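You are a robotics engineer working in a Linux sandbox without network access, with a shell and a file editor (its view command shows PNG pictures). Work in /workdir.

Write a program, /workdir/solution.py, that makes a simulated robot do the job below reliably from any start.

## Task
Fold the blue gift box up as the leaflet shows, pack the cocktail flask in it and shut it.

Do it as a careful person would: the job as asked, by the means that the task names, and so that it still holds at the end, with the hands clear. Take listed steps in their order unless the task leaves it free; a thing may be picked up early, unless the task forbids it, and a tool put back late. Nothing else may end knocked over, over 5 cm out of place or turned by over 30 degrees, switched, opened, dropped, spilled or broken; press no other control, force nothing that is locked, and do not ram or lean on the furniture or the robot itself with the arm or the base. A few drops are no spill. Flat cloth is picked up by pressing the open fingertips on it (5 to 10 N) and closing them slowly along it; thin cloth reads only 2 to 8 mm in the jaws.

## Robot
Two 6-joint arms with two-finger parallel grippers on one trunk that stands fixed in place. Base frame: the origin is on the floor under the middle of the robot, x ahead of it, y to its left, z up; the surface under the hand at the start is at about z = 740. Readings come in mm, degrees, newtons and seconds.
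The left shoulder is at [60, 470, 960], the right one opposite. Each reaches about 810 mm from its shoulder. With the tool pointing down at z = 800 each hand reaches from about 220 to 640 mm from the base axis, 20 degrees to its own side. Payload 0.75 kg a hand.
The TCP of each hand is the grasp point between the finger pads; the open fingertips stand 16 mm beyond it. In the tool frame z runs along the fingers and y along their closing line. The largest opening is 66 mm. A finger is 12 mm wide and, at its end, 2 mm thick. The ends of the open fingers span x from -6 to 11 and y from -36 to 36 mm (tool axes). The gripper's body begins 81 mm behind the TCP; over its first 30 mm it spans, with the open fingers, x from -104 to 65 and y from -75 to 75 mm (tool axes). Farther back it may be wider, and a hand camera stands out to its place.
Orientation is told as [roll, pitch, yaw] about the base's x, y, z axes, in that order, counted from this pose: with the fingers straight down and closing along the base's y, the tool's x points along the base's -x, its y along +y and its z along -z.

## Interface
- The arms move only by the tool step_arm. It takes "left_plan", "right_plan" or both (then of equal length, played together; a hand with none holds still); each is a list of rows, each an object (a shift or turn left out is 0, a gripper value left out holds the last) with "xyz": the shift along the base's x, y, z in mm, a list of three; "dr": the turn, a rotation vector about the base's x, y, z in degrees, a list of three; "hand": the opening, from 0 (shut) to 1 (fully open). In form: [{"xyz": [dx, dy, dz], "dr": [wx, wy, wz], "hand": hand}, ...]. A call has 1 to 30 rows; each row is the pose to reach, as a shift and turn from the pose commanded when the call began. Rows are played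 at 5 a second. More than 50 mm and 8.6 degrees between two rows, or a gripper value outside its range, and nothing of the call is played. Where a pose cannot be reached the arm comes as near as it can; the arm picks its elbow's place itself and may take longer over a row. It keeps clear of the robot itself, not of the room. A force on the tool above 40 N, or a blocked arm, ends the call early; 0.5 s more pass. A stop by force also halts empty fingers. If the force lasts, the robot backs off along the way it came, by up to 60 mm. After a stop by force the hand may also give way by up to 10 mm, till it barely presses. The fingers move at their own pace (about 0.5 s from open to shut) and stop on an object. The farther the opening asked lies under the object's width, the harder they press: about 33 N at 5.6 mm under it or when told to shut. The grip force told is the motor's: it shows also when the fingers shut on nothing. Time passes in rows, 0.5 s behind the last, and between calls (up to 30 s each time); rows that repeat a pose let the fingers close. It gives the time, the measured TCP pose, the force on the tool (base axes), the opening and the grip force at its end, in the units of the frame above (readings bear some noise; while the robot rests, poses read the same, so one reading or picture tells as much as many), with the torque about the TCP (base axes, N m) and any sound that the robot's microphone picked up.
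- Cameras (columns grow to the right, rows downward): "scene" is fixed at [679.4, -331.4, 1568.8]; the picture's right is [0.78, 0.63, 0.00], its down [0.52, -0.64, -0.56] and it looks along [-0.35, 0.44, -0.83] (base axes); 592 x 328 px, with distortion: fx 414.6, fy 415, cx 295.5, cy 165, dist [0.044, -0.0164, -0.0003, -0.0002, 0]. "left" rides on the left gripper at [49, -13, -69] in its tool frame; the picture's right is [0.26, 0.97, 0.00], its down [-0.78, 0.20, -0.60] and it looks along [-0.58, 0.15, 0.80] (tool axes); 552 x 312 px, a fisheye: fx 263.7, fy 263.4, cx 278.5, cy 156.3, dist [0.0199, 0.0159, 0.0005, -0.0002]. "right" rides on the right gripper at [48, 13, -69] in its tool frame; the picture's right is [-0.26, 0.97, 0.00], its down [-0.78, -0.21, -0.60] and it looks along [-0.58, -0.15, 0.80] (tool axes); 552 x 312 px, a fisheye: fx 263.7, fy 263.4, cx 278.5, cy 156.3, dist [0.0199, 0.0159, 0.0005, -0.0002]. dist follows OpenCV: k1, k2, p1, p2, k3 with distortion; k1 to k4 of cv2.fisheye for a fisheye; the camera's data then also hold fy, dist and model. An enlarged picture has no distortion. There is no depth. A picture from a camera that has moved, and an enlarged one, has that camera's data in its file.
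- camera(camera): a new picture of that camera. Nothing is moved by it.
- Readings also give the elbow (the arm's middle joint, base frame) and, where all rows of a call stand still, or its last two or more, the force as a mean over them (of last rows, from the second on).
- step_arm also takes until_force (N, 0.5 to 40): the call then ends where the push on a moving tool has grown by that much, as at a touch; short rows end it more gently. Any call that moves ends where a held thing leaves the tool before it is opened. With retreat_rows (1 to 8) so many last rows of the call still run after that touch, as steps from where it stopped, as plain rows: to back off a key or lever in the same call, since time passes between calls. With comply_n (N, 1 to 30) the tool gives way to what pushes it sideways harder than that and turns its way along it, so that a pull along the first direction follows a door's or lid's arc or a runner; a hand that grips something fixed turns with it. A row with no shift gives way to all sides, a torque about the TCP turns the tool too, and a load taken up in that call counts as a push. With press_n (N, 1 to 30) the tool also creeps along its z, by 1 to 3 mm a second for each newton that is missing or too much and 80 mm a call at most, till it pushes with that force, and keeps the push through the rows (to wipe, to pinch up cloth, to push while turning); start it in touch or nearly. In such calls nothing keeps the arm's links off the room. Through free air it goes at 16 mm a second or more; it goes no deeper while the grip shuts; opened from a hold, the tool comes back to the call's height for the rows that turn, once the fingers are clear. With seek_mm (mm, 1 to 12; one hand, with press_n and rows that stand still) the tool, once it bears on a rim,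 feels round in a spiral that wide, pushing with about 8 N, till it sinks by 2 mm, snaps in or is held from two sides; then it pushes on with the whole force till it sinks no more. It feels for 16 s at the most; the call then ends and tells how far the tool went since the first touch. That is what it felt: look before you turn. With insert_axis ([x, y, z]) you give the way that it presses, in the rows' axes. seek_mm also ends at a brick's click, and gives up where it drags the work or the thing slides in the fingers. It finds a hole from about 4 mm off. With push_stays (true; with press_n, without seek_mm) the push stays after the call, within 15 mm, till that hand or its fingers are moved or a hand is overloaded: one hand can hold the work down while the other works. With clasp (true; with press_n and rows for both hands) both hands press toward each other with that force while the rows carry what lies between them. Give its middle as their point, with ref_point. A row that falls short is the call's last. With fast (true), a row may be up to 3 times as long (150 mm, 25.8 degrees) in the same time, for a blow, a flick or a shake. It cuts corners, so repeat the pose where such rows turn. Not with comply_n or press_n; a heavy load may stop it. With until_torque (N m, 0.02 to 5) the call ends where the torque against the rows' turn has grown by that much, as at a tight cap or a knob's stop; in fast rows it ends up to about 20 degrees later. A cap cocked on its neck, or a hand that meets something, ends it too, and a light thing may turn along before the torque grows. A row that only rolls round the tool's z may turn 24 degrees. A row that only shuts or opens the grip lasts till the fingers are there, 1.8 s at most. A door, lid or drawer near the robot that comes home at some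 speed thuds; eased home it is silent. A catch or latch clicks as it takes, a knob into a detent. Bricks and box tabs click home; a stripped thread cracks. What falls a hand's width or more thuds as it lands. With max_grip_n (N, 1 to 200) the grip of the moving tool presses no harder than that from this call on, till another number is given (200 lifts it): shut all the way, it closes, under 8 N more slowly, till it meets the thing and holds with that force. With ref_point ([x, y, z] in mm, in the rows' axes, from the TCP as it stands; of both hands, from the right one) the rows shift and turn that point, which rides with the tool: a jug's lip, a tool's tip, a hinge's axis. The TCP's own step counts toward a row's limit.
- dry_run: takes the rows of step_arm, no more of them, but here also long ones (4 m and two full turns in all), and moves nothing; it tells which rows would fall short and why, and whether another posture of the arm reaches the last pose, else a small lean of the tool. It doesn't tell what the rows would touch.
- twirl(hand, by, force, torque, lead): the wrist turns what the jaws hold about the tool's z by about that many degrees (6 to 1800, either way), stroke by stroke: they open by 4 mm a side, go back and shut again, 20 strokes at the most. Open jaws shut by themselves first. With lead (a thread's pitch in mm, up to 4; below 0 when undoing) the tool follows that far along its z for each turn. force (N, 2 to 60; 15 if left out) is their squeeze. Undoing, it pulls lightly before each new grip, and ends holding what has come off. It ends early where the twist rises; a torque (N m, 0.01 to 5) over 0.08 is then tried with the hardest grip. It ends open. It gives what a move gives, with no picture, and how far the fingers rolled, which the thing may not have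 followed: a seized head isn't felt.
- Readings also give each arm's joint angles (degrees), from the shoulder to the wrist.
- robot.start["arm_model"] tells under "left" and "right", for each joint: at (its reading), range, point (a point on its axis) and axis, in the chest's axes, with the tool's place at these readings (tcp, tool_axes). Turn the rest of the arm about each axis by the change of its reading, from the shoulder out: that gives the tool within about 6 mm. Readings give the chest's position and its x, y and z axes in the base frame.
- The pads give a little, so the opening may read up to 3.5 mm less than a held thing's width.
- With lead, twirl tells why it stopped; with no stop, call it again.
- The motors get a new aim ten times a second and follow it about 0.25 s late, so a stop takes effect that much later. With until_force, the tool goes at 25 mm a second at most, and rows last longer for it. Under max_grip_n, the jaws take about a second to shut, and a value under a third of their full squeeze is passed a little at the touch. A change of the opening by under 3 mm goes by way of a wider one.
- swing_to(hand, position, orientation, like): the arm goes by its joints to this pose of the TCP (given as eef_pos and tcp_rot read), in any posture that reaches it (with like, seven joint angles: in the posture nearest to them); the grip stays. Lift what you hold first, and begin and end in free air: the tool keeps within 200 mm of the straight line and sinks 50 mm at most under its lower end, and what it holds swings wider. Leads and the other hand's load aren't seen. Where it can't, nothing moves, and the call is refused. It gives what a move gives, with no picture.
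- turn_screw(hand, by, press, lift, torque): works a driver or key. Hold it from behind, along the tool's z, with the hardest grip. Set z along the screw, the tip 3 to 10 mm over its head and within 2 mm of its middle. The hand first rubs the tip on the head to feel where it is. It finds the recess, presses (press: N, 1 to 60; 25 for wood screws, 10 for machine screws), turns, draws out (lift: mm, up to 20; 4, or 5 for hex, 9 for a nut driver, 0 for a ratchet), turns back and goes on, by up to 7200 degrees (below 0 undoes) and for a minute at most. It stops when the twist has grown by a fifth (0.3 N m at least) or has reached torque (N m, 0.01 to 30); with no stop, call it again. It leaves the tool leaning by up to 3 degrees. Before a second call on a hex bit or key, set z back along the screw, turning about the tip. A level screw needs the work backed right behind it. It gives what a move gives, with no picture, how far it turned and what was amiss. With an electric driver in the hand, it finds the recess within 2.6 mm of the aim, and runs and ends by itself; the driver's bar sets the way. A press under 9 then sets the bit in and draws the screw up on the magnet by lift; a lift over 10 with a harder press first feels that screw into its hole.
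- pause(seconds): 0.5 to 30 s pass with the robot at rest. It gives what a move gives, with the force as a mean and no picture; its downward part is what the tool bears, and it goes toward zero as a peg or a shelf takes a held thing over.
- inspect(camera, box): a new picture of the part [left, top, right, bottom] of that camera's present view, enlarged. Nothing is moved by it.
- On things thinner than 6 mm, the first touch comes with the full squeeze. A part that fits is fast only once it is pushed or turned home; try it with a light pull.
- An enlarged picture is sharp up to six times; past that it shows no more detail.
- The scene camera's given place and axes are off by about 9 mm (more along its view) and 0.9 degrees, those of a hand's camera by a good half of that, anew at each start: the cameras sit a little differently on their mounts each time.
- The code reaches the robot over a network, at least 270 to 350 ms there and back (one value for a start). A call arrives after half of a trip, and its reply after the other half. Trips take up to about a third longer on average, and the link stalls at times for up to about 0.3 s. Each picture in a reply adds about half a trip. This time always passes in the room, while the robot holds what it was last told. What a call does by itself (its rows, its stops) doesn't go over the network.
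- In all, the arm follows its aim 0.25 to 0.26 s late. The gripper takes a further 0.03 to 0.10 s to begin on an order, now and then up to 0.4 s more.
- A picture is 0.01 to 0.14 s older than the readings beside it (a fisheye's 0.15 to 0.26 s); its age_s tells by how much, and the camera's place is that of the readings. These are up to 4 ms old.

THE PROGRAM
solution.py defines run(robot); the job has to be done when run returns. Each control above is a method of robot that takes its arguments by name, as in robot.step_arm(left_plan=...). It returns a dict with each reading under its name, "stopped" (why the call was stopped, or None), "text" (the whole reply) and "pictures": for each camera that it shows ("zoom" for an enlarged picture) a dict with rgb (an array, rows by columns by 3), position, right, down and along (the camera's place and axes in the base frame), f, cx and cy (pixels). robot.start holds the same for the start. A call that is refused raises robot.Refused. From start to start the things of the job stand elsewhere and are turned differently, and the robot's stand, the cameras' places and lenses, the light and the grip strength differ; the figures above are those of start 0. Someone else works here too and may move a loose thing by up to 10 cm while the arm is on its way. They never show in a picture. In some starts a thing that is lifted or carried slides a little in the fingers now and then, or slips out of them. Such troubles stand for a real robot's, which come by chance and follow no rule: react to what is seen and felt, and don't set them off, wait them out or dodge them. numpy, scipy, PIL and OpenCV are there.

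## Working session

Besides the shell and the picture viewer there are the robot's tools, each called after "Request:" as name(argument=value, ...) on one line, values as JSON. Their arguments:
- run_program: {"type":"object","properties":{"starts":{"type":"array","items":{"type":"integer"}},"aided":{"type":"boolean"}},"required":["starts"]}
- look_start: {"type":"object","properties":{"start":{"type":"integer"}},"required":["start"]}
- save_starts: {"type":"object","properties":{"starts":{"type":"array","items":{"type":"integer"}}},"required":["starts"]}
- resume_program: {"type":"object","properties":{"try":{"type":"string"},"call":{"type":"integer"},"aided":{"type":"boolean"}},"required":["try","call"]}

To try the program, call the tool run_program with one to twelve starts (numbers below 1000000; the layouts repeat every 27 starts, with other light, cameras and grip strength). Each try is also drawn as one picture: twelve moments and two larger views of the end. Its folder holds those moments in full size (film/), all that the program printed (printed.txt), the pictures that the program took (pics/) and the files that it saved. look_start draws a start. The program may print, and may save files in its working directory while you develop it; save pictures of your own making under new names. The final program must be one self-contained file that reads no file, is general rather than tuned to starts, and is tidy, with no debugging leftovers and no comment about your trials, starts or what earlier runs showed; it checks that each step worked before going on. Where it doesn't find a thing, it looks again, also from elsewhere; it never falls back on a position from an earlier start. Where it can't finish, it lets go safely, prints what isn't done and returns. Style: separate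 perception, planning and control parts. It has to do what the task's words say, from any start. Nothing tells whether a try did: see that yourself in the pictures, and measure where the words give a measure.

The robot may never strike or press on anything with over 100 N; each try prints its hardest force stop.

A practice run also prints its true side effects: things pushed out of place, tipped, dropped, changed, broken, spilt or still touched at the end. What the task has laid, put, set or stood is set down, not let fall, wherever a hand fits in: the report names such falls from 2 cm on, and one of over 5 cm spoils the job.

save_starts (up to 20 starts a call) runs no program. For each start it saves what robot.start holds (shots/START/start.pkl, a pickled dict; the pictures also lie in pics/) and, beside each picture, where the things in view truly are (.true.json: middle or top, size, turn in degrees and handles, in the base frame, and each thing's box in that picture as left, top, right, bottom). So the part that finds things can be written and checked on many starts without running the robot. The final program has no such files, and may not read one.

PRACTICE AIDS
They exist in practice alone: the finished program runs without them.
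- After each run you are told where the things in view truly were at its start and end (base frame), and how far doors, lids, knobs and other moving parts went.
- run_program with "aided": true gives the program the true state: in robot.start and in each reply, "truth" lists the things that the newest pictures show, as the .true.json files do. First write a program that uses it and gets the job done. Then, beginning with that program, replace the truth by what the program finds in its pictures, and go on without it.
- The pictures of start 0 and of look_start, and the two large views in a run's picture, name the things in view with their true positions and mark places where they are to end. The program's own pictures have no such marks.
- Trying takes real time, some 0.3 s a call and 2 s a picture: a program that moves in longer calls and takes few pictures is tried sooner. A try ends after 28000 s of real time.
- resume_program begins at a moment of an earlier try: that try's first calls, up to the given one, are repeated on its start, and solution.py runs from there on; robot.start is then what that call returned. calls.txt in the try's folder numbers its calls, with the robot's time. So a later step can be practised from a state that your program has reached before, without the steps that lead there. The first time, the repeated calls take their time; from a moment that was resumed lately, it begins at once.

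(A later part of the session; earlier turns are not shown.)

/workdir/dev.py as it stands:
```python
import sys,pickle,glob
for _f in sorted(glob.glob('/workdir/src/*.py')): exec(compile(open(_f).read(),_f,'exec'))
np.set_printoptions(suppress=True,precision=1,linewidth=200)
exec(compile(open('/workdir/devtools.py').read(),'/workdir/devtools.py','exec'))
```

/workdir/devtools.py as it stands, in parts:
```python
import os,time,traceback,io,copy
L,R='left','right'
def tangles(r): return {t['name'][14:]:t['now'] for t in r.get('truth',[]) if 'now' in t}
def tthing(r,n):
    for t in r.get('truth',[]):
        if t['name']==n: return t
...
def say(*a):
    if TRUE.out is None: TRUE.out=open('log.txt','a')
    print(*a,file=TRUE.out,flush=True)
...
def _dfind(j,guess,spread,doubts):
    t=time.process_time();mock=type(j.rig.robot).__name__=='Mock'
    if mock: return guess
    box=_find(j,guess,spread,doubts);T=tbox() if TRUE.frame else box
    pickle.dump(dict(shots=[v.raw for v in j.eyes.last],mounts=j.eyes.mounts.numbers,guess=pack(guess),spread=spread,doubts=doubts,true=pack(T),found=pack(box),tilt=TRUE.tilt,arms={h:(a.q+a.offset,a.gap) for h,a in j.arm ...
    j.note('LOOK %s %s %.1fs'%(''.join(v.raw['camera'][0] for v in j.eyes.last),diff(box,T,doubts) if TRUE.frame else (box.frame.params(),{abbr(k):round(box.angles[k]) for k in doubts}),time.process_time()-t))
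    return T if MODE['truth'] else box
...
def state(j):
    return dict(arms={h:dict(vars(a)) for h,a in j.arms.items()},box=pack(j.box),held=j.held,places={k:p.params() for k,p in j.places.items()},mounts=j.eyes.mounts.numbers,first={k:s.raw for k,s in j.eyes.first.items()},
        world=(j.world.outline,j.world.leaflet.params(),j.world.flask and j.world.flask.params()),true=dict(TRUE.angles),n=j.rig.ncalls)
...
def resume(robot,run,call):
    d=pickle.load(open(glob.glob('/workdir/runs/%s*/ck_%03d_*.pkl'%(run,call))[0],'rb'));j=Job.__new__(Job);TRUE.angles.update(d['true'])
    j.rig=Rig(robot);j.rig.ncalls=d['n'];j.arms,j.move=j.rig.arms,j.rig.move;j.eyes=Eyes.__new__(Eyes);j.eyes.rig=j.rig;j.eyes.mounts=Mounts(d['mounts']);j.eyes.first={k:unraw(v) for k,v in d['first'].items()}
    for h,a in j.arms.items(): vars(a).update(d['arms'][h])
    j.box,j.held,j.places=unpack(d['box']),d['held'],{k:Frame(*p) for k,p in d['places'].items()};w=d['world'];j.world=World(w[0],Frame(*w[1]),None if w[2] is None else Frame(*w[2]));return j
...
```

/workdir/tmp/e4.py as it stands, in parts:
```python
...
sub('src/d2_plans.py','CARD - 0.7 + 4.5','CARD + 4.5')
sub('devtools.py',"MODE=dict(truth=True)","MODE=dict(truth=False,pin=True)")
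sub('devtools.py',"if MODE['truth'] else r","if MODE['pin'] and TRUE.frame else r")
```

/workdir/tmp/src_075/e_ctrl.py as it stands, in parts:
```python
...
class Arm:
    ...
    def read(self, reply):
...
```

```bash
cd /workdir && cat src/e_ctrl.py; for d in runs/075_start*; do echo "## $d"; grep -v '^ ' $d/log.txt | grep -E 'free cal|leaflet|calibrated' | cut -c1-230; done
```

```text
# ----------------------------------------------------------------------------
# Control: arms that follow true fingertip poses in spite of offsets and friction
# ----------------------------------------------------------------------------
FRICTION = np.radians([0.16, 0.78, 0.39, 0.18, 0.18, 0.2])
STIFFNESS = 1000.0 * vec(90, 240, 250, 25, 70, 12)
SAG = np.radians([0.0, -2.25, -1.65, -9.0, -4.0, 0.0]) / 1000.0
ROWS_PER_CALL = 30


class Trouble(Exception):
    """A step did not work."""


def rows_between(hand, first, second):
    """How many rows the robot needs from one set of joint angles to another."""
    (a, a_axes), (b, b_axes) = forward(hand, first), forward(hand, second)
    return 1 + int(max(np.linalg.norm(b - a) / 46.0, np.linalg.norm(turn_of(b_axes @ a_axes.T)) / 8.3))


class Arm:
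    def __init__(self, hand):
        self.hand = hand
        self.build = Build(hand)
        self.bias = np.zeros(6)
        self.slip = np.zeros(6)
        self.push = np.zeros(6)
        self.q = self.gap = self.command = self.goal = self.q_goal = self.q_command = self.load = None
        self.sure = False

    def read(self, reply):
        q = np.radians(np.delete(reply[self.hand + "_joint angles"], 2))
        q[[0, 3, 5]] *= -SIDE[self.hand]
        axes = from_rpy(reply[self.hand + "_tcp_rot"])
        self.read_pose = np.asarray(reply[self.hand + "_eef_pos"]) + TIP * axes[:, 2], axes
        tip, model_axes = forward(self.hand, q)
        weight = vec(1, 1, 1, 60, 60, 60)
        error = np.r_[self.read_pose[0] - TIP * axes[:, 2] - tip + TIP * model_axes[:, 2],
                      np.radians(turn_of(axes @ model_axes.T))] * weight
        jac = jacobian(self.hand, q) * weight[:, None]
        self.q = q + np.linalg.solve(jac.T @ jac + 60.0 ** 2 * np.eye(6), jac.T @ error)
        self.gap = reply[self.hand + "_finger_gap"]
        self.force = np.asarray(reply[self.hand + "_ft_force"])

    @property
    def pose(self):
        return self.build.pose(self.q)

    @property
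    def offset(self):
        return self.build.offset

    @property
    def tip(self):
        return self.pose[0]

    @property
    def shape(self):
        return Shape(self.hand, self.q + self.offset, self.gap)

    def restart(self, command=None):
        """Forget the goal, after the robot has set the commanded pose itself."""
        self.sure = command is not None
        self.command = command or forward(self.hand, self.q + self.sag(self.q))
        self.q_command = inverse(self.hand, *self.command, self.q)
        self.goal, self.q_goal = self.pose, self.q.copy()
        self.push = np.zeros(6)
        self.slip = np.clip((self.q_command - self.q - self.sag(self.q)) / FRICTION, -1, 1)

    def calibrate(self, build):
        self.build, self.goal = build, build.pose(self.q_goal)

    def sag(self, q):
        jac = jacobian(self.hand, q)
        centre = -125.0 * forward(self.hand, q)[1][:, 2]
        return -SAG * (jac[2] + np.cross(jac[3:].T, centre)[:, 2]) + self.bias

    def joints_for(self, tip, axes, near):
        q = inverse(self.hand, *self.build.inward(tip, axes), near + self.offset)
        if q is None or np.any(q - self.offset < JOINT_MIN) or np.any(q - self.offset > JOINT_MAX):
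            raise Trouble("the %s arm cannot reach %s" % (self.hand, np.round(tip)))
        return q - self.offset

    def commands(self, rows, free):
        """Joint commands for rows of (tip, axes, gap, push), led by friction, sag and load."""
        out, last, slip = [], self.q if free else self.q_goal, self.slip
        for tip, axes, gap, push, lead, joints in rows:
            q = self.joints_for(tip, axes, last) if joints is None else joints - self.offset
            load = jacobian(self.hand, q).T @ push / STIFFNESS
            slip = lead * np.clip(slip + (q - last) / (0.08 * FRICTION), -1, 1)
            out.append((q + self.sag(q) + load + slip * FRICTION, q, slip, gap))
            last = q
        return out

    def learn(self, q_before):
        """Update the joint bias from a move through free air."""
        lead = self.q_command - self.q - self.sag(self.q)
        moved = (self.q - q_before) * self.slip > np.radians(0.12)
        rest = lead - np.clip(lead, -FRICTION, FRICTION)
        self.bias += np.where(moved, 0.6 * (lead - self.slip * FRICTION), 0.8 * rest)

    def stiffness(self, direction):
        """Newtons for each mm that the fingertips are pushed that way."""
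        return 1 / ((direction @ jacobian(self.hand, self.q)[:3]) ** 2 / STIFFNESS).sum()


class Rig:
    """Both arms and the link to the robot."""

    def __init__(self, robot):
        self.robot = robot
        self.arms = {hand: Arm(hand) for hand in HANDS}
        self.clicks = 0
        self.take(robot.start)
        for arm in self.arms.values():
            arm.restart()

    def take(self, reply):
        self.reply = reply
        if "left_eef_pos" in reply:
            for arm in self.arms.values():
                arm.read(reply)
        return reply

    def call(self, name, **arguments):
        reply = self.take(getattr(self.robot, name)(**arguments))
        for hand, arm in self.arms.items():
            if "(%s hand): the force" % hand in str(reply.get("stopped")):
                arm.restart()
        self.clicks += any(line.startswith("heard") and "click" in line for line in reply["text"].splitlines())
        return reply

    def grip(self, hand, gap, rows=3, **options):
        """Move the fingers alone."""
        self.call("step_arm", **{hand + "_plan": [{"hand": gap / MAX_GAP}] * rows}, **options)
        if self.reply["stopped"]:
            self.arms[hand].restart()
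        return not self.reply["stopped"]

    def swing(self, hand, joints):
        """Go by the joints, through free air, to true joint angles; this also fixes the commanded pose."""
        arm = self.arms[hand]
        q = joints - arm.offset
        command = forward(hand, q + arm.sag(q))
        angles = np.degrees(q)
        angles[[0, 3, 5]] *= -SIDE[hand]
        self.call("swing_to", hand=hand, position=(command[0] - TIP * command[1][:, 2]).tolist(),
                  orientation=to_rpy(command[1]).tolist(), like=np.insert(angles, 2, 0.0).tolist())
        arm.restart(None if self.reply["stopped"] else command)

    def rows_for(self, paths, step, swivel):
        rows = {hand: [] for hand in paths}
        state = {hand: (*self.arms[hand].goal, None, self.arms[hand].push) for hand in paths}
        for i in range(max(len(path) for path in paths.values())):
            legs, count = {}, 1
            for hand, path in paths.items():
                way, (tip, axes, gap, push) = path[min(i, len(path) - 1)], state[hand]
                state[hand] = (tip if way.tip is None else np.asarray(way.tip, float),
                               axes if way.axes is None else way.axes, way.gap, way.push)
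                shift, spin = state[hand][0] - tip, turn_of(state[hand][1] @ axes.T)
                legs[hand] = tip, axes, push, shift, spin, not way.rest
                count = max(count, way.rows if i < len(path) else 1, int(np.ceil(np.linalg.norm(shift) / step - 0.01)),
                            int(np.ceil(np.linalg.norm(spin) / swivel - 0.01)))
            for hand, (tip, axes, push, shift, spin, lead) in legs.items():
                for f in np.arange(1, count + 1) / count:
                    rows[hand].append((tip + f * shift, turn(f * spin) @ axes, state[hand][2],
                                       push + f * (state[hand][3] - push), lead, None))
        return rows

    def move(self, paths, step=25.0, swivel=5.0, free=(), **options):
        """Run both hands' waypoints together. `free` names the hands that touch nothing."""
        paths = {h: p if isinstance(p, list) else [p] for h, p in paths.items()}
        return self.play(self.rows_for(paths, step, swivel), free, **options)

    def play(self, rows, free, **options):
        """Send rows to the robot; False if it stopped on the way."""
        arms = [self.arms[hand] for hand in rows]
        commands = [arm.commands(rows[arm.hand], arm.hand in free) for arm in arms]
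        steps, last = [], [arm.q_command for arm in arms]
        for row in zip(*commands):
            count = max(rows_between(arm.hand, q, c[0]) for arm, q, c in zip(arms, last, row))
            steps += [[(q + (c[0] - q) * k / count, c[3]) for q, c in zip(last, row)] for k in range(1, count + 1)]
            last = [c[0] for c in row]
        before = [c[-2][1] if len(c) > 1 else arm.q for arm, c in zip(arms, commands)]
        for first in range(0, len(steps), ROWS_PER_CALL):
            part = steps[first:first + ROWS_PER_CALL]
            plans = {arm.hand + "_plan": [self.row(arm, *step[i]) for step in part] for i, arm in enumerate(arms)}
            reply = self.call("step_arm", **plans, **options)
            if reply["stopped"] or "out of reach" in reply["text"]:
                for arm in arms:
                    arm.restart()
                return False
            for arm, (q, _) in zip(arms, part[-1]):
                arm.q_command, arm.command = q, forward(arm.hand, q)
        for arm, path, q_before in zip(arms, commands, before):
            arm.goal, arm.push = rows[arm.hand][-1][:2], rows[arm.hand][-1][3]
            arm.q_goal, arm.slip = path[-1][1:3]
            if arm.hand in free and arm.sure:
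                arm.learn(q_before)
        return True

    def bear(self, hand, force):
        """Press down with this force on what the fingertips stand on."""
        arm = self.arms[hand]
        self.move({hand: Way(vec(*arm.goal[0][:2], arm.tip[2]), arm.goal[1], push=-force * UP, rest=True, rows=2)})

    def insist(self, hand, tip, axes, push=(0, 0, 0), times=2, most=8.0):
        """Aim beyond a pose by as much as the soft joints fall short of it."""
        arm = self.arms[hand]
        for _ in range(times):
            miss, twist = tip - arm.tip, turn_of(axes @ arm.pose[1].T)
            aim = arm.goal[0] + miss * min(1, most / (np.linalg.norm(miss) + 1e-6))
            self.move({hand: Way(aim, turn(twist) @ arm.goal[1], push=push, rows=2)})

    def travel(self, hand, way, things, bend=1, **options):
        """Go to a waypoint through free air, round the things and the other arm."""
        arm = self.arms[hand]
        if not arm.sure:
            self.swing(hand, arm.q + arm.offset)
        end = posture(hand, *arm.build.inward(way.tip, way.axes), bend, -4)
        gap = arm.gap if way.gap is None else way.gap
        line = None if end is None else plan_route(hand, arm.q_goal + arm.offset, end, gap,
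                                                   self.arms[OTHER[hand]].shape, things, arm.load)
        if line is None:
            raise Trouble("no free way for the %s arm to %s" % (hand, np.round(way.tip)))
        if line[-1][4] * arm.q[4] < 0:
            straight = [i for i, q in enumerate(line) if abs(abs(q[4]) - BENT_WRIST) < 1e-6]
            self.follow(hand, line[:straight[0] + 1], None, **options)
            self.swing(hand, line[straight[-1]])
            line = line[straight[-1]:]
        self.follow(hand, line, way.gap, **options)

    def follow(self, hand, line, gap, **options):
        arm = self.arms[hand]
        rows = [(*arm.build.pose(q - arm.offset), gap if 3 * i >= len(line) - 1 else None, np.zeros(6), True, q)
                for i, q in enumerate(line)]
        if not self.play({hand: rows}, [hand], **options):
            raise Trouble("the %s arm was stopped on its way" % hand)

    @staticmethod
    def row(arm, q, gap):
        tip, axes = forward(arm.hand, q)
        shift = tip - TIP * axes[:, 2] - arm.command[0] + TIP * arm.command[1][:, 2]
        row = {"xyz": shift.tolist(), "dr": turn_of(axes @ arm.command[1].T).tolist()}
        if gap is not None:
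            row["hand"] = float(np.clip(gap / MAX_GAP, 0, 1))
        return row


## runs/075_start0
0 leaflet [488.1 509.9 -38.2] 0.83 flask [472.4 -63.1 151.7] 0.85  x=323 y=154 h=8 
free cal [ 1.  -3.7 -0.2]  0.7549866785085065 [ 0.   0.1 -0.  -1.2 -0.8 -2.1 -0.3 -0.9  1.4 -0.  -0.1 -7.4 -2.2 -3.3  0.5  0.3 -0.   0.7 -0.2  0.1 -3.3  0.5  0.4 -0.6  1.9  0.7 -0.1  0.1  3.4  0.7 -1.7 -0.   0.1  0.1  4.9 -4.1  4.
47 calibrated 0.76 [ 0.2  0.1 -0.  -1.2 -0.8 -2.1 -2.4  1.9  1.4 -0.  -0.1 -7.4 -2.2 -3.3  0.5  0.3 -0.   0.9 -0.2  0.1 -3.3  0.5  0.4  0.5  4.7  0.7 -0.2  0.1  3.4  0.7 -1.6 -0.   0.1  0.1  5.4  0.7  4.4 -0.1  0.3
47 leaflet [489.8 508.1 -38.4] 0.99 flask [497.1 -76.  151.3] 1.00  
## runs/075_start10
0 leaflet [612.1 376.2 -42.5] 0.98 flask [536.9  80.3 172.6] 0.56  x=313 y=168 h=52 
free cal [ 4.7 -2.3 -0.1]  0.698874184490733 [ -1.6   0.1   0.1   4.2  -1.7   1.1   0.6  -4.5   2.2   0.3  -0.2  -1.6   3.7   2.4  -0.2   0.7  -0.    0.4  -0.2   0.   -2.7   0.3  -0.8  -0.1   2.1  -0.4  -0.2   0.1   0.4   0.4  -1.
46 calibrated 0.70 [ -1.4   0.1   0.1   4.2  -1.7   1.1  -4.7  -2.7   2.3   0.3  -0.1  -1.6   3.7   2.4  -0.2   0.7  -0.    0.5  -0.2   0.   -2.7   0.3  -0.8  -2.9   3.6  -0.4  -0.2   0.1   0.4   0.4  -1.8  -0.4  -0.1
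46 leaflet [624.1 387.5 -43.9] 0.98 flask [550.6  86.3 171.9] 1.00  
## runs/075_start14
0 leaflet [522.9 438.6 -42. ] 0.79 flask [ 563.8 -160.3  173.8] 0.65  x=423 y=28 h=66 
free cal [ 2.9 -2.2 -0.2]  0.8165135588913399 [ 0.9 -0.  -0.  -3.5 -1.7  0.6 -0.9  1.8  2.4 -0.2  0.2  5.6 -0.6  2.9 -0.6 -0.4  0.  -1.9  0.2 -0.3  4.1  1.4 -0.6  0.8 -2.8  1.1  0.4  0.1  0.  -3.3  4.   0.2 -0.4 -0.1  1.2  7.8  2.
47 calibrated 0.82 [ 1.1 -0.  -0.  -3.5 -1.7  0.6 -5.2  2.8  2.4 -0.2  0.2  5.6 -0.7  2.9 -0.6 -0.4  0.  -1.7  0.2 -0.3  4.1  1.4 -0.6 -0.4 -1.8  1.1  0.4  0.1  0.  -3.3  4.   0.2 -0.4 -0.1  1.7  9.7  2.2  0.4  0.6
47 leaflet [541.3 455.1 -43.6] 0.94 flask [ 569.1 -136.9  175.4] 1.00  
## runs/075_start16
0 leaflet [790.4 167.3 -86.4] 0.98 flask [ 495.7 -115.   -10.5] 0.97  x=351 y=129 h=10 
free cal [2.3 1.  0.2]  0.7647899921688883 [  0.1  -0.1  -0.2   0.2   0.2  -1.1   0.5  -0.    1.2  -0.    0.2   3.4   2.3  -9.   -0.1   0.2  -0.    0.6   0.2  -0.1  -1.4  -0.7   3.4  -0.1   2.1   1.7  -0.2  -0.2   2.7   6.4   5.4 
49 calibrated 0.77 [ -0.1  -0.1  -0.2   0.2   0.2  -1.1  -0.4   0.2   1.2  -0.    0.2   3.4   2.3  -9.   -0.1   0.2  -0.    0.4   0.2  -0.1  -1.4  -0.7   3.4  -4.5   2.2   1.7  -0.2  -0.2   2.7   6.4   5.4  -0.2   0.1
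49 leaflet [780.2 159.2 -88.5] 0.64 flask [ 501.1 -112.8  -13.8] 0.97  
## runs/075_start18
0 leaflet [769.5 215.4 -88.3] 0.89 flask [ 431.3  -95.1 -102.1] 0.86  x=293 y=114 h=19 
free cal [2.  1.4 0.4]  0.7826525198170362 [ 0.3  0.2 -0.1  0.1  0.9  1.3  2.  -0.4  1.4  0.1 -0.1 -3.4  4.9  8.1  0.5  0.2  0.   1.3 -0.3  0.3 -2.4 -2.3  0.1 -0.9  1.6  0.5 -0.1  0.  -4.3  1.7  3.8 -0.5 -0.3 -0.  -7.2 -6.9 -9.3 -
46 calibrated 0.78 [-0.1  0.2 -0.1  0.1  0.9  1.3  2.4 -0.3  1.4  0.1 -0.1 -3.4  4.9  8.1  0.5  0.2  0.   0.9 -0.3  0.3 -2.4 -2.3  0.1 -6.4  1.6  0.5 -0.1  0.  -4.3  1.7  3.9 -0.5 -0.3 -0.  -8.8 -6.3 -9.1 -1.   0.9
46 leaflet [731.4 182.9 -90.5] 1.00 flask [450.5 -79.8 -98.6] 1.00  
## runs/075_start2
0 leaflet [658.8 322.9 -53.6] 1.00 flask [580.  -99.8 -45.1] 0.72  x=345 y=110 h=76 
free cal [-4.8 -0.4  0.1]  0.7724504766128281 [  0.4   0.2   0.4  -1.1   0.7  -0.9  -0.8   0.4   2.5  -0.1  -0.2   0.8  -1.    2.5   0.2   0.3  -0.    0.7  -0.1   0.5  -2.6   1.1   1.3   1.3   2.2   0.9  -0.1  -0.1  -2.4   4.1   3
46 calibrated 0.77 [  0.3   0.2   0.4  -1.1   0.7  -0.9   4.7   1.5   2.4  -0.1  -0.2   0.8  -1.    2.5   0.2   0.3  -0.    0.5  -0.1   0.5  -2.6   1.1   1.3   4.5   3.3   1.   -0.1  -0.1  -2.4   4.1   3.5  -0.2   0.2
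46 leaflet [660.7 304.4 -54.4] 0.97 flask [ 598.5 -118.8  -43.4] 0.99  
## runs/075_start22
0 leaflet [763.1 222.4 -98.4] 0.97 flask [ 397.3 -159.9  -67.6] 0.92  x=362 y=147 h=-14 
free cal [ 0.9 -0.8 -0.1]  0.7393680830920546 [-1.6  0.8 -0.6  4.1 -0.4  0.3 -1.6 -2.6  0.6  0.2 -0.4  1.7 -1.1 -1.9 -0.2  0.1 -0.   0.2  0.4 -0.2 -1.9  1.8 -0.2  2.1  3.9  3.1 -0.3 -0.1 -2.6  2.5 -2.2  0.  -0.4  0.  -2.5 -9.  -3.
49 calibrated 0.74 [-1.5  0.8 -0.6  4.1 -0.4  0.3 -3.1 -2.5  0.6  0.2 -0.4  1.7 -1.1 -1.9 -0.2  0.1 -0.   0.3  0.4 -0.2 -1.9  1.8 -0.2  2.6  4.   3.1 -0.3 -0.1 -2.6  2.5 -2.2  0.  -0.4  0.  -5.2 -8.6 -2.7  0.1  0.
49 leaflet [736.1 213.9 -99.6] 0.94 flask [ 415.5 -169.5  -66. ] 1.00  
## runs/075_start25
0 leaflet [568.5 411.7 -36. ] 0.93 flask [ 656.    82.6 -134.8] 0.86  x=365 y=58 h=59 
free cal [0.4 3.4 0.3]  0.7612832844102223 [ -0.3   0.6  -0.5   2.8   2.4  -2.1   3.   -2.1   0.7   0.4  -0.3   7.1  -3.6  -4.8  -0.3  -0.3  -0.1  -0.8   0.2  -0.2   3.8  -0.7   3.   -0.7  -1.1   0.6   0.3  -0.2  -0.2  -3.5  -0.1 
48 calibrated 0.76 [ -0.7   0.6  -0.5   2.8   2.4  -2.1   4.8  -3.8   0.7   0.4  -0.3   7.1  -3.6  -4.8  -0.3  -0.3  -0.1  -1.1   0.2  -0.2   3.8  -0.7   3.   -4.   -2.8   0.6   0.3  -0.2  -0.2  -3.5  -0.1   0.    0.1
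48 leaflet [549.2 421.9 -35.8] 0.99 flask [ 635.9   92.9 -133.7] 1.00  
## runs/075_start4
0 leaflet [ 648.    81.5 -105.9] 0.86 flask [ 341.3 -140.3    5.6] 0.64  x=302 y=90 h=26 
free cal [-2.8  2.9  0.4]  0.7102914137898357 [ 0.  -0.3 -0.2  1.1  2.  -1.1  0.2 -0.1  1.6  0.4  0.3 -5.4 -7.5 -2.1 -0.3 -0.5  0.  -0.1 -0.  -0.4  1.6  0.3 -2.1  0.4  0.7 -0.5  0.2  0.2  1.4 -3.7 -2.3  0.  -0.1 -0.1 -2.7 -5.2  4.
46 calibrated 0.71 [-0.4 -0.3 -0.2  1.1  2.  -1.1  5.7 -1.2  1.6  0.4  0.3 -5.4 -7.5 -2.2 -0.3 -0.4  0.  -0.6 -0.  -0.4  1.6  0.3 -2.1 -0.9 -0.4 -0.5  0.2  0.2  1.4 -3.7 -2.3  0.  -0.1 -0.1  3.5 -6.9  4.6  0.4 -0.5
46 leaflet [ 652.5   80.5 -108.6] 0.71 flask [ 333.7 -137.3    8.6] 0.85  
## runs/075_start5
0 leaflet [788.1  70.7 -81.3] 0.99 flask [ 335.6 -230.3   47.2] 0.79  x=441 y=75 h=142 
free cal [-2.2 -1.7  0.3]  0.7842728091089786 [ 1.1  0.3 -0.4 -2.4  2.7  6.1  2.6 -0.8  1.3 -0.2  0.  -3.3 -3.  11.7 -0.1 -0.1  0.1  1.3  0.2 -0.5 -3.7 -0.   1.  -1.6  0.4  1.8 -0.2  0.2  6.4  0.9 -9.   0.   0.2  0.1 -5.8  4.3  9.
47 calibrated 0.78 [ 0.8  0.3 -0.4 -2.4  2.7  6.1  7.   2.9  1.4 -0.2  0.  -3.3 -3.  11.7 -0.1 -0.   0.1  1.   0.2 -0.5 -3.7 -0.   1.1 -2.4  4.2  1.8 -0.2  0.2  6.4  0.9 -9.   0.   0.2  0.1 -0.2  7.4  9.   0.3 -0.3
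47 leaflet [794.1  69.5 -82.6] 0.78 flask [ 348.7 -239.    52.8] 0.63  
## runs/075_start7
0 leaflet [563.7 412.4 -47.4] 0.99 flask [ 568.5 -114.9 -134.9] 0.24  x=268 y=176 h=76 
free cal [-1.4  0.8  0.2]  0.6260436050868301 [ 1.1  0.8 -0.2 -2.7  1.8 -1.7  1.7  2.6  0.9 -0.1 -0.7 -0.7 -4.1  1.4 -0.1 -0.   0.  -0.6 -0.2  0.   2.6 -0.6  2.3 -2.1 -2.4  0.4  0.   0.  -0.5  0.4 -6.2 -0.5 -0.1  0.1  3.4 -1.2 12.
47 calibrated 0.63 [ 1.   0.8 -0.2 -2.7  1.8 -1.7  3.9  2.4  0.9 -0.1 -0.7 -0.7 -4.1  1.4 -0.1 -0.   0.  -0.7 -0.2  0.   2.6 -0.6  2.3 -2.5 -2.6  0.4  0.   0.  -0.5  0.4 -6.2 -0.5 -0.1  0.1  1.2 -2.9 12.2 -0.1  0.2
47 leaflet [540.6 418.4 -47. ] 1.00 flask [577.2 -90.3  51.8] 0.68  
## runs/075_start9
0 leaflet [766.7 222.5 -99. ] 0.75 flask [ 495.6 -141.7 -129.1] 0.53  x=314 y=98 h=4 
free cal [ 2.1 -1.8 -0.5]  0.7924734748854584 [ 1.   0.1 -0.5 -4.4 -0.8  2.2 -0.4  2.9  2.3 -0.   0.1 -1.3  4.8  4.7  0.1 -0.   0.1 -1.6  0.3 -0.9  3.4  2.3 -0.2  0.3 -3.1 -0.3  0.5  0.1  2.1 -2.  -0.9 -0.2  0.5  0.   1.8  3.  -7.
46 calibrated 0.79 [ 1.5  0.1 -0.5 -4.4 -0.8  2.1 -5.5  2.6  2.3 -0.   0.1 -1.3  4.8  4.7  0.1 -0.   0.1 -1.1  0.3 -0.9  3.4  2.3 -0.2  2.9 -3.4 -0.3  0.5  0.1  2.1 -2.  -0.9 -0.2  0.5  0.   2.8  1.8 -7.6  0.6  0.1
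46 leaflet [730.2 216.3 -94.7] 0.99 flask [ 482.2 -136.5 -126.7] 1.00  
```

```bash
cd /workdir && python3 - <<'E'
s=open('devtools.py').read()
s=s.replace("arms={h:dict(vars(a)) for h,a in j.arms.items()},box=pack","arms={h:{k:v for k,v in vars(a).items() if k!='build'} for h,a in j.arms.items()},box=pack")
s=s.replace("for h,a in j.arms.items(): vars(a).update(d['arms'][h])","for h,a in j.arms.items(): vars(a).update(d['arms'][h]);a.build=j.eyes.mounts.builds[h]")
s=s.replace("pickle.dump(","dump(").replace("L,R='left','right'","""L,R='left','right'
def dump(o,f):
    try: f.write(pickle.dumps(o));f.close()
    except Exception as e: say('DUMP FAILED',e)""")
open('devtools.py','w').write(s)
E
cat mock.py | head -40; python3 mock.py 9 | tail -3; grep -c 'DUMP FAILED' log.txt tmp/*/log.txt 2>/dev/null | tail -3
```

```text
# offline kinematic stand-in for the robot: python3 mock.py START [file]
import sys,pickle,json,os,copy,runpy
exec(open('/workdir/dev.py').read())
class Mock:
    class Refused(Exception): pass
    def __init__(s,st,grip=None):
        d='/workdir/shots/%d/'%(st%27);s.start=pickle.load(open(d+'start.pkl','rb'))
        s.start['truth']=json.load(open(d+'pics/000_scene.true.json'))['things']
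        s.a={h:Arm(h) for h in HANDS};s.t=0;s.n=0;s.trace=[]
        for a in s.a.values(): a.read(s.start);a.restart();a.hand_cmd=1
    def reply(s):
        r={'stopped':None,'text':'','t':s.t,'truth':s.start['truth'],'pictures':{}};s.n+=1
        for h,a in s.a.items():
            p,R=forward(h,a.q);q=np.degrees(a.q);q[[0,3,5]]*=-SIDE[h]
            r.update({h+'_eef_pos':p-16*R[:,2],h+'_tcp_rot':to_rpy(R),h+'_joint angles':np.insert(q,2,0),h+'_finger_gap':a.gap,h+'_ft_force':np.zeros(3),h+'_torque':np.zeros(3),h+'_finger_force':0})
        return r
    def go(s,a,p,R,near=None):
        q=inverse(a.hand,p,R,a.q if near is None else near)
        if q is None: print('MOCK: out of reach',a.hand,p);return
        q=q-a.sag(q);a.q=q-np.clip(q-a.q,-FRICTION,FRICTION)
    def step_arm(s,left_plan=None,right_plan=None,**k):
        n=len(left_plan or right_plan);assert n<=30
        last={h:(np.zeros(3),np.eye(3)) for h in HANDS};base={h:s.a[h].command for h in HANDS}
        for i in range(n):
            for h,pl in zip(HANDS,(left_plan,right_plan)):
                if not pl: continue
                a=s.a[h];r=pl[i];d=np.array(r.get('xyz',(0.,0,0)));T=turn(r.get('dr',(0,0,0)));m=3 if k.get('fast') else 1
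                if np.linalg.norm(d-last[h][0])>50*m or np.linalg.norm(turn_of(T@last[h][1].T))>8.6*m: raise s.Refused('row too long %s %d'%(h,i))
                last[h]=d,T;R=T@base[h][1];p=base[h][0]-16*base[h][1][:,2]+d+16*R[:,2]
                s.go(a,p,R);a.command=p,R
                if 'hand' in r:a.gap=66*r['hand']
            s.trace.append((s.n,{h:(a.q.copy(),a.gap) for h,a in s.a.items()}))
        s.t+=.2*n+.9;return s.reply()
    def swing_to(s,hand,position,orientation,like):
        a=s.a[hand];R=from_rpy(orientation);p=np.array(position)+16*R[:,2];q=np.radians(np.delete(like,2));q[[0,3,5]]*=-SIDE[hand]
        s.go(a,p,R,q);a.command=p,R;s.t+=2;return s.reply()
    def restore(s,g):
        for h,a in g.arms.items(): vars(s.a[h]).update(copy.deepcopy(vars(a)))
        if os.path.exists('/workdir/tmp/mockbox.txt'): s.setbox(*eval(open('/workdir/tmp/mockbox.txt').read()))
        g.reply=s.reply()
shut_lid DONE 17 s real
MOCK 9: 340 calls 780 s
```

Request:
run_program(starts=[9,0,5,14,4,16,10,25,2,7,18,22], aided=true)

```text
start 9: the program ran to its end; ended at 987 s after 511 calls; force stops 1, the hardest at 40 N; side effects: none; picture: runs/076_start9/film.png
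truly, at the start (base frame, mm): blue gift box middle [314.0, 98.0, 741.0], turned -86.0 degrees; cocktail flask middle [482.0, -138.0, 752.0], turned -127.0 degrees; blue gift box inside top [318.0, 98.0, 743.0], turned -86.0 degrees; blue gift box right inner wall middle [324.0, -73.0, 741.0], turned to 0.0 degrees (shut 90.0, open 0.0); blue gift box right wall top middle [322.0, -45.0, 741.0], turned to -0.0 degrees (shut 90.0, open 0.0); blue gift box right outer wall middle [321.0, -16.0, 741.0], turned to -0.0 degrees (shut 90.0, open 0.0); blue gift box left outer wall middle [307.0, 212.0, 741.0], turned to -0.0 degrees (shut 90.0, open 0.0); blue gift box right back ear middle [396.0, -5.0, 741.0], turned to 0.0 degrees (shut 90.0, open 0.0); blue gift box back wall middle [391.0, 102.0, 741.0], turned to -0.0 degrees (shut 90.0, open 0.0); blue gift box left back ear middle [382.0, 209.0, 741.0], turned to 0.0 degrees (shut 90.0, open 0.0); blue gift box left wall top middle [305.0, 240.0, 741.0], turned to -0.0 degrees (shut 90.0, open 0.0); blue gift box front wall middle [237.0, 93.0, 741.0], turned to 0.0 degrees (shut 90.0, open 0.0); blue gift box left front ear middle [231.0, 200.0, 741.0], turned to -0.0 degrees (shut 90.0, open 0.0); blue gift box right front ear middle [245.0, -14.0, 741.0], turned to -0.0 degrees (shut 90.0, open 0.0); blue gift box left inner wall middle [303.0, 268.0, 741.0], turned to 0.0 degrees (shut 90.0, open 0.0); blue gift box lid middle [466.0, 107.0, 741.0], turned to -0.0 degrees (shut 90.0, open 0.0)
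truly, at the end (base frame, mm): blue gift box middle [368.0, 65.0, 741.0], turned -90.0 degrees; cocktail flask middle [390.0, 72.0, 754.0], turned -88.0 degrees; blue gift box inside top [372.0, 65.0, 743.0], turned -90.0 degrees; blue gift box left lid wing middle [394.0, 139.0, 840.0], turned to 98.8 degrees (shut 90.0, open 0.0); blue gift box right lid wing middle [393.0, -13.0, 840.0], turned to 86.4 degrees (shut 90.0, open 0.0); blue gift box left wall top middle [368.0, 150.0, 793.0], turned to 85.9 degrees (shut 90.0, open 0.0); blue gift box tuck flap middle [386.0, 64.0, 903.0], turned to 48.7 degrees (shut 90.0, open 0.0); blue gift box right wall top middle [368.0, -20.0, 792.0], turned to 94.5 degrees (shut 90.0, open 0.0); blue gift box left outer wall middle [368.0, 153.0, 767.0], turned to 89.4 degrees (shut 90.0, open 0.0); blue gift box left inner wall middle [368.0, 146.0, 768.0], turned to 93.3 degrees (shut 90.0, open 0.0); blue gift box left front ear middle [337.0, 150.0, 767.0], turned to 89.4 degrees (shut 90.0, open 0.0); blue gift box lid middle [412.0, 65.0, 842.0], turned to 6.8 degrees (shut 90.0, open 0.0); blue gift box right outer wall middle [368.0, -24.0, 767.0], turned to 89.5 degrees (shut 90.0, open 0.0); blue gift box right inner wall middle [368.0, -17.0, 767.0], turned to 84.6 degrees (shut 90.0, open 0.0); blue gift box right front ear middle [337.0, -20.0, 767.0], turned to 89.4 degrees (shut 90.0, open 0.0); blue gift box back wall middle [419.0, 65.0, 767.0], turned to 91.3 degrees (shut 90.0, open 0.0)
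truly, parts that move: blue gift box right inner wall turns from 90 (shut) to 0 (open) degrees: 0 at the start, 0 to 97.9 on the way, 84.6 at the end; blue gift box right wall top turns from 90 (shut) to 0 (open) degrees: -0 at the start, -0.1 to 95.8 on the way, 94.5 at the end; blue gift box right outer wall turns from 90 (shut) to 0 (open) degrees: -0 at the start, -0.8 to 96.3 on the way, 89.5 at the end; blue gift box left outer wall turns from 90 (shut) to 0 (open) degrees: -0 at the start, -1.8 to 96.1 on the way, 89.4 at the end; blue gift box right back ear turns from 90 (shut) to 0 (open) degrees: 0 at the start, -2.9 to 136.4 on the way, 89.4 at the end; blue gift box back wall turns from 90 (shut) to 0 (open) degrees: -0 at the start, -0 to 136.6 on the way, 91.3 at the end; blue gift box left back ear turns from 90 (shut) to 0 (open) degrees: 0 at the start, -68.9 to 135.4 on the way, 89.4 at the end; blue gift box left wall top turns from 90 (shut) to 0 (open) degrees: -0 at the start, -0.1 to 96.3 on the way, 85.9 at the end
shut_lid Trouble: the lid did not stay shut 2067 s real

start 0: the program ran to its end; ended at 1082 s after 566 calls; force stops 3, the hardest at 44 N; side effects: none; picture: runs/076_start0/film.png
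truly, at the start (base frame, mm): blue gift box middle [323.0, 154.0, 741.0], turned -82.0 degrees; cocktail flask middle [499.0, -77.0, 752.0], turned 152.0 degrees; blue gift box inside top [327.0, 154.0, 743.0], turned -82.0 degrees; blue gift box left back ear middle [382.0, 271.0, 741.0], turned to 0.0 degrees (shut 90.0, open 0.0); blue gift box left lid wing middle [461.0, 270.0, 741.0], turned to 0.0 degrees (shut 90.0, open 0.0); blue gift box left outer wall middle [306.0, 266.0, 741.0], turned to -0.0 degrees (shut 90.0, open 0.0); leaflet middle [484.0, 506.0, 873.0], turned -38.0 degrees; blue gift box left wall top middle [302.0, 295.0, 741.0], turned to -0.0 degrees (shut 90.0, open 0.0); blue gift box left inner wall middle [298.0, 323.0, 741.0], turned to 0.0 degrees (shut 90.0, open 0.0); blue gift box back wall middle [399.0, 165.0, 741.0], turned to -0.0 degrees (shut 90.0, open 0.0); blue gift box right inner wall middle [348.0, -15.0, 741.0], turned to 0.0 degrees (shut 90.0, open 0.0); blue gift box right wall top middle [343.0, 12.0, 741.0], turned to -0.0 degrees (shut 90.0, open 0.0); blue gift box right front ear middle [263.0, 37.0, 741.0], turned to -0.0 degrees (shut 90.0, open 0.0); blue gift box lid middle [474.0, 176.0, 741.0], turned to -0.0 degrees (shut 90.0, open 0.0); blue gift box right outer wall middle [339.0, 41.0, 741.0], turned to -0.0 degrees (shut 90.0, open 0.0); blue gift box left front ear middle [232.0, 249.0, 741.0], turned to -0.0 degrees (shut 90.0, open 0.0)
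truly, at the end (base frame, mm): blue gift box middle [391.0, 78.0, 741.0], turned -94.0 degrees; cocktail flask middle [408.0, 79.0, 754.0], turned -93.0 degrees; blue gift box inside top [395.0, 78.0, 743.0], turned -94.0 degrees; blue gift box left lid wing middle [423.0, 150.0, 841.0], turned to 99.3 degrees (shut 90.0, open 0.0); blue gift box tuck flap middle [413.0, 77.0, 904.0], turned to 49.5 degrees (shut 90.0, open 0.0); blue gift box left wall top middle [397.0, 163.0, 793.0], turned to 86.1 degrees (shut 90.0, open 0.0); blue gift box right lid wing middle [412.0, -3.0, 841.0], turned to 82.1 degrees (shut 90.0, open 0.0); blue gift box left outer wall middle [397.0, 167.0, 767.0], turned to 89.4 degrees (shut 90.0, open 0.0); blue gift box left inner wall middle [396.0, 160.0, 768.0], turned to 93.1 degrees (shut 90.0, open 0.0); blue gift box left front ear middle [365.0, 166.0, 768.0], turned to 89.4 degrees (shut 90.0, open 0.0); blue gift box lid middle [436.0, 75.0, 842.0], turned to 4.4 degrees (shut 90.0, open 0.0); blue gift box right wall top middle [385.0, -7.0, 792.0], turned to 92.2 degrees (shut 90.0, open 0.0); leaflet middle [484.0, 506.0, 873.0], turned -38.0 degrees; blue gift box right outer wall middle [385.0, -10.0, 767.0], turned to 89.4 degrees (shut 90.0, open 0.0); blue gift box right inner wall middle [385.0, -3.0, 768.0], turned to 87.0 degrees (shut 90.0, open 0.0); blue gift box right front ear middle [353.0, -4.0, 768.0], turned to 89.4 degrees (shut 90.0, open 0.0)
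truly, parts that move: blue gift box left back ear turns from 90 (shut) to 0 (open) degrees: 0 at the start, -70.2 to 135.8 on the way, 89.4 at the end; blue gift box left lid wing turns from 90 (shut) to 0 (open) degrees: 0 at the start, -0.9 to 172 on the way, 99.3 at the end; blue gift box left outer wall turns from 90 (shut) to 0 (open) degrees: -0 at the start, -1.4 to 95.1 on the way, 89.4 at the end; blue gift box left wall top turns from 90 (shut) to 0 (open) degrees: -0 at the start, -0.2 to 96.9 on the way, 86.1 at the end; blue gift box left inner wall turns from 90 (shut) to 0 (open) degrees: 0 at the start, 0 to 110 on the way, 93.1 at the end; blue gift box back wall turns from 90 (shut) to 0 (open) degrees: -0 at the start, -0.3 to 140.1 on the way, 91.4 at the end; blue gift box right inner wall turns from 90 (shut) to 0 (open) degrees: 0 at the start, 0 to 111.5 on the way, 87 at the end; blue gift box right wall top turns from 90 (shut) to 0 (open) degrees: -0 at the start, -0 to 97.4 on the way, 92.2 at the end
shut_lid Trouble: the lid did not stay shut 2292 s real

start 5: the program ran to its end; ended at 373 s after 212 calls; force stops 7, the hardest at 40 N; side effects: none; picture: runs/076_start5/film.png
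truly, at the start (base frame, mm): blue gift box middle [441.0, 75.0, 741.0], turned 52.0 degrees; cocktail flask middle [349.0, -243.0, 752.0], turned 48.0 degrees; blue gift box inside top [437.0, 78.0, 743.0], turned 52.0 degrees; blue gift box lid middle [320.0, 169.0, 741.0], turned to -0.0 degrees (shut 90.0, open 0.0); blue gift box back wall middle [379.0, 123.0, 741.0], turned to -0.0 degrees (shut 90.0, open 0.0); blue gift box tuck flap middle [263.0, 213.0, 741.0], turned to -0.0 degrees (shut 90.0, open 0.0); blue gift box left lid wing middle [261.0, 94.0, 741.0], turned to 0.0 degrees (shut 90.0, open 0.0); blue gift box right lid wing middle [378.0, 245.0, 741.0], turned to 0.0 degrees (shut 90.0, open 0.0); blue gift box left back ear middle [315.0, 37.0, 741.0], turned to 0.0 degrees (shut 90.0, open 0.0); blue gift box right back ear middle [446.0, 206.0, 741.0], turned to 0.0 degrees (shut 90.0, open 0.0); blue gift box left inner wall middle [336.0, -60.0, 741.0], turned to 0.0 degrees (shut 90.0, open 0.0); blue gift box left wall top middle [353.0, -38.0, 741.0], turned to -0.0 degrees (shut 90.0, open 0.0); blue gift box left outer wall middle [371.0, -15.0, 741.0], turned to -0.0 degrees (shut 90.0, open 0.0); blue gift box left front ear middle [435.0, -56.0, 741.0], turned to -0.0 degrees (shut 90.0, open 0.0); blue gift box right outer wall middle [510.0, 166.0, 741.0], turned to -0.0 degrees (shut 90.0, open 0.0); blue gift box right wall top middle [528.0, 188.0, 741.0], turned to -0.0 degrees (shut 90.0, open 0.0)
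truly, at the end (base frame, mm): blue gift box middle [426.0, 92.0, 742.0], turned 33.0 degrees; cocktail flask middle [349.0, -243.0, 752.0], turned 48.0 degrees; blue gift box inside top [424.0, 96.0, 743.0], turned 33.0 degrees; blue gift box tuck flap middle [305.0, 281.0, 742.0], turned to -0.0 degrees (shut 90.0, open 0.0); blue gift box lid middle [344.0, 220.0, 742.0], turned to 0.0 degrees (shut 90.0, open 0.0); blue gift box right lid wing middle [423.0, 273.0, 742.0], turned to 0.0 degrees (shut 90.0, open 0.0); blue gift box left lid wing middle [263.0, 169.0, 742.0], turned to 0.0 degrees (shut 90.0, open 0.0); blue gift box back wall middle [384.0, 157.0, 742.0], turned to -0.0 degrees (shut 90.0, open 0.0); blue gift box right back ear middle [475.0, 214.0, 742.0], turned to 0.0 degrees (shut 90.0, open 0.0); blue gift box left back ear middle [295.0, 98.0, 742.0], turned to 0.0 degrees (shut 90.0, open 0.0); blue gift box right outer wall middle [522.0, 154.0, 742.0], turned to 0.0 degrees (shut 90.0, open 0.0); blue gift box left front ear middle [378.0, -29.0, 742.0], turned to 0.0 degrees (shut 90.0, open 0.0); blue gift box left outer wall middle [331.0, 30.0, 742.0], turned to 0.0 degrees (shut 90.0, open 0.0); blue gift box right wall top middle [546.0, 170.0, 742.0], turned to -0.2 degrees (shut 90.0, open 0.0); blue gift box left wall top middle [307.0, 15.0, 742.0], turned to -0.0 degrees (shut 90.0, open 0.0); blue gift box right inner wall middle [570.0, 185.0, 742.0], turned to 0.2 degrees (shut 90.0, open 0.0)
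truly, parts that move: blue gift box lid turns from 90 (shut) to 0 (open) degrees: -0 at the start, -0 to 0.1 on the way, 0 at the end; blue gift box back wall turns from 90 (shut) to 0 (open) degrees: -0 at the start, -0 to 0.1 on the way, -0 at the end; blue gift box tuck flap turns from 90 (shut) to 0 (open) degrees: -0 at the start, -0 to -0 on the way, -0 at the end; blue gift box left lid wing turns from 90 (shut) to 0 (open) degrees: 0 at the start, 0 to 0 on the way, 0 at the end; blue gift box right lid wing turns from 90 (shut) to 0 (open) degrees: 0 at the start, 0 to 0 on the way, 0 at the end; blue gift box left back ear turns from 90 (shut) to 0 (open) degrees: 0 at the start, 0 to 0 on the way, 0 at the end; blue gift box right back ear turns from 90 (shut) to 0 (open) degrees: 0 at the start, 0 to 0 on the way, 0 at the end; blue gift box left inner wall turns from 90 (shut) to 0 (open) degrees: 0 at the start, 0 to 0 on the way, -0 at the end
raise_wall_back Trouble: the box could not be slid to a good place 846 s real

start 14: the program did not end by itself; ended at 113 s after 47 calls; force stops 0; side effects: none; picture: runs/076_start14/film.png
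truly, at the start (base frame, mm): blue gift box middle [423.0, 28.0, 741.0], turned -24.0 degrees; cocktail flask middle [571.0, -138.0, 752.0], turned 176.0 degrees; blue gift box inside top [425.0, 31.0, 743.0], turned -24.0 degrees; blue gift box left back ear middle [357.0, 141.0, 741.0], turned to 0.0 degrees (shut 90.0, open 0.0); blue gift box left outer wall middle [319.0, 75.0, 741.0], turned to -0.0 degrees (shut 90.0, open 0.0); blue gift box left wall top middle [293.0, 87.0, 741.0], turned to -0.0 degrees (shut 90.0, open 0.0); blue gift box left inner wall middle [267.0, 98.0, 741.0], turned to 0.0 degrees (shut 90.0, open 0.0); blue gift box left lid wing middle [400.0, 207.0, 741.0], turned to 0.0 degrees (shut 90.0, open 0.0); blue gift box left front ear middle [294.0, 3.0, 741.0], turned to -0.0 degrees (shut 90.0, open 0.0); blue gift box back wall middle [455.0, 98.0, 741.0], turned to -0.0 degrees (shut 90.0, open 0.0); blue gift box lid middle [486.0, 166.0, 741.0], turned to -0.0 degrees (shut 90.0, open 0.0); blue gift box front wall middle [391.0, -42.0, 741.0], turned to 0.0 degrees (shut 90.0, open 0.0); blue gift box tuck flap middle [516.0, 232.0, 741.0], turned to -0.0 degrees (shut 90.0, open 0.0); blue gift box right back ear middle [552.0, 52.0, 741.0], turned to 0.0 degrees (shut 90.0, open 0.0); blue gift box right outer wall middle [527.0, -19.0, 741.0], turned to -0.0 degrees (shut 90.0, open 0.0); blue gift box right lid wing middle [573.0, 128.0, 741.0], turned to 0.0 degrees (shut 90.0, open 0.0)
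truly, at the end (base frame, mm): blue gift box middle [423.0, 28.0, 741.0], turned -24.0 degrees; cocktail flask middle [571.0, -138.0, 752.0], turned 176.0 degrees; blue gift box inside top [425.0, 31.0, 743.0], turned -24.0 degrees; leaflet middle [535.0, 456.0, 873.0], turned -44.0 degrees; blue gift box left lid wing middle [400.0, 207.0, 741.0], turned to 0.0 degrees (shut 90.0, open 0.0); blue gift box tuck flap middle [516.0, 232.0, 741.0], turned to -0.0 degrees (shut 90.0, open 0.0); blue gift box left back ear middle [357.0, 141.0, 741.0], turned to 0.0 degrees (shut 90.0, open 0.0); blue gift box lid middle [486.0, 166.0, 741.0], turned to -0.0 degrees (shut 90.0, open 0.0); blue gift box right front ear middle [489.0, -86.0, 741.0], turned to -0.0 degrees (shut 90.0, open 0.0); blue gift box front wall middle [391.0, -42.0, 741.0], turned to 0.0 degrees (shut 90.0, open 0.0); blue gift box back wall middle [455.0, 98.0, 741.0], turned to -0.0 degrees (shut 90.0, open 0.0); blue gift box left inner wall middle [267.0, 98.0, 741.0], turned to 0.0 degrees (shut 90.0, open 0.0); blue gift box left wall top middle [293.0, 87.0, 741.0], turned to -0.0 degrees (shut 90.0, open 0.0); blue gift box left outer wall middle [319.0, 75.0, 741.0], turned to -0.0 degrees (shut 90.0, open 0.0)
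truly, parts that move: blue gift box left back ear turns from 90 (shut) to 0 (open) degrees: 0 at the start, 0 to 0 on the way, 0 at the end; blue gift box left outer wall turns from 90 (shut) to 0 (open) degrees: -0 at the start, -0 to -0 on the way, -0 at the end; blue gift box left wall top turns from 90 (shut) to 0 (open) degrees: -0 at the start, -0 to -0 on the way, -0 at the end; blue gift box left inner wall turns from 90 (shut) to 0 (open) degrees: 0 at the start, 0 to 0 on the way, 0 at the end; blue gift box left lid wing turns from 90 (shut) to 0 (open) degrees: 0 at the start, 0 to 0 on the way, 0 at the end; blue gift box left front ear turns from 90 (shut) to 0 (open) degrees: -0 at the start, -0 to -0 on the way, -0 at the end; blue gift box back wall turns from 90 (shut) to 0 (open) degrees: -0 at the start, -0 to -0 on the way, -0 at the end; blue gift box lid turns from 90 (shut) to 0 (open) degrees: -0 at the start, -0 to -0 on the way, -0 at the end

start 4: the program ran to its end; ended at 1137 s after 603 calls; force stops 0; side effects: none; picture: runs/076_start4/film.png
truly, at the start (base frame, mm): blue gift box middle [302.0, 90.0, 741.0], turned -64.0 degrees; cocktail flask middle [333.0, -138.0, 752.0], turned 9.0 degrees; blue gift box inside top [305.0, 92.0, 743.0], turned -64.0 degrees; blue gift box left lid wing middle [397.0, 243.0, 741.0], turned to 0.0 degrees (shut 90.0, open 0.0); blue gift box right inner wall middle [377.0, -63.0, 741.0], turned to 0.0 degrees (shut 90.0, open 0.0); blue gift box right wall top middle [364.0, -38.0, 741.0], turned to -0.0 degrees (shut 90.0, open 0.0); blue gift box right front ear middle [281.0, -39.0, 741.0], turned to -0.0 degrees (shut 90.0, open 0.0); blue gift box tuck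 flap middle [503.0, 189.0, 741.0], turned to -0.0 degrees (shut 90.0, open 0.0); blue gift box right outer wall middle [352.0, -12.0, 741.0], turned to -0.0 degrees (shut 90.0, open 0.0); blue gift box lid middle [439.0, 157.0, 741.0], turned to -0.0 degrees (shut 90.0, open 0.0); blue gift box left back ear middle [322.0, 220.0, 741.0], turned to 0.0 degrees (shut 90.0, open 0.0); blue gift box right back ear middle [417.0, 27.0, 741.0], turned to 0.0 degrees (shut 90.0, open 0.0); blue gift box back wall middle [371.0, 124.0, 741.0], turned to -0.0 degrees (shut 90.0, open 0.0); leaflet middle [648.0, 83.0, 873.0], turned -109.0 degrees; blue gift box front wall middle [233.0, 57.0, 741.0], turned to 0.0 degrees (shut 90.0, open 0.0); blue gift box left outer wall middle [251.0, 193.0, 741.0], turned to -0.0 degrees (shut 90.0, open 0.0)
truly, at the end (base frame, mm): blue gift box middle [402.0, 26.0, 741.0], turned -99.0 degrees; blue gift box left wall top middle [416.0, 111.0, 793.0], turned to 83.6 degrees (shut 90.0, open 0.0); blue gift box right wall top middle [389.0, -58.0, 793.0], turned to 86.4 degrees (shut 90.0, open 0.0); blue gift box left front ear middle [384.0, 116.0, 768.0], turned to 89.4 degrees (shut 90.0, open 0.0); blue gift box left outer wall middle [416.0, 114.0, 767.0], turned to 89.5 degrees (shut 90.0, open 0.0); blue gift box right outer wall middle [388.0, -61.0, 767.0], turned to 89.4 degrees (shut 90.0, open 0.0); blue gift box left inner wall middle [415.0, 107.0, 769.0], turned to 95.5 degrees (shut 90.0, open 0.0); blue gift box left lid wing middle [414.0, 100.0, 772.0], turned to 99.1 degrees (shut 90.0, open 0.0); blue gift box right front ear middle [357.0, -52.0, 768.0], turned to 89.4 degrees (shut 90.0, open 0.0); blue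 gift box right inner wall middle [389.0, -54.0, 768.0], turned to 92.8 degrees (shut 90.0, open 0.0); blue gift box right lid wing middle [391.0, -46.0, 772.0], turned to 102.4 degrees (shut 90.0, open 0.0); blue gift box lid middle [403.0, 26.0, 790.0], turned to 91.2 degrees (shut 90.0, open 0.0); blue gift box front wall middle [348.0, 35.0, 767.0], turned to 83.1 degrees (shut 90.0, open 0.0); blue gift box tuck flap middle [354.0, 34.0, 766.0], turned to 88.0 degrees (shut 90.0, open 0.0); blue gift box back wall middle [452.0, 18.0, 767.0], turned to 91.4 degrees (shut 90.0, open 0.0); leaflet middle [650.0, 82.0, 873.0], turned -109.0 degrees
truly, parts that move: blue gift box left lid wing turns from 90 (shut) to 0 (open) degrees: 0 at the start, -0.6 to 172 on the way, 99.1 at the end; blue gift box right inner wall turns from 90 (shut) to 0 (open) degrees: 0 at the start, 0 to 111.5 on the way, 92.8 at the end; blue gift box right wall top turns from 90 (shut) to 0 (open) degrees: -0 at the start, -0.6 to 97.7 on the way, 86.4 at the end; blue gift box right front ear turns from 90 (shut) to 0 (open) degrees: -0 at the start, -9.7 to 146 on the way, 89.4 at the end; blue gift box tuck flap turns from 90 (shut) to 0 (open) degrees: -0 at the start, -1.4 to 104.9 on the way, 88 at the end; blue gift box right outer wall turns from 90 (shut) to 0 (open) degrees: -0 at the start, -0.1 to 96.2 on the way, 89.4 at the end; blue gift box lid turns from 90 (shut) to 0 (open) degrees: -0 at the start, -4.3 to 91.3 on the way, 91.2 at the end; blue gift box left back ear turns from 90 (shut) to 0 (open) degrees: 0 at the start, -67.6 to 135 on the way, 89.4 at the end
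shut_lid DONE 2285 s real

start 16: the program ran to its end; ended at 1003 s after 501 calls; force stops 3, the hardest at 40 N; side effects: w box left side is still touched; w box left inner is still touched; picture: runs/076_start16/film.png
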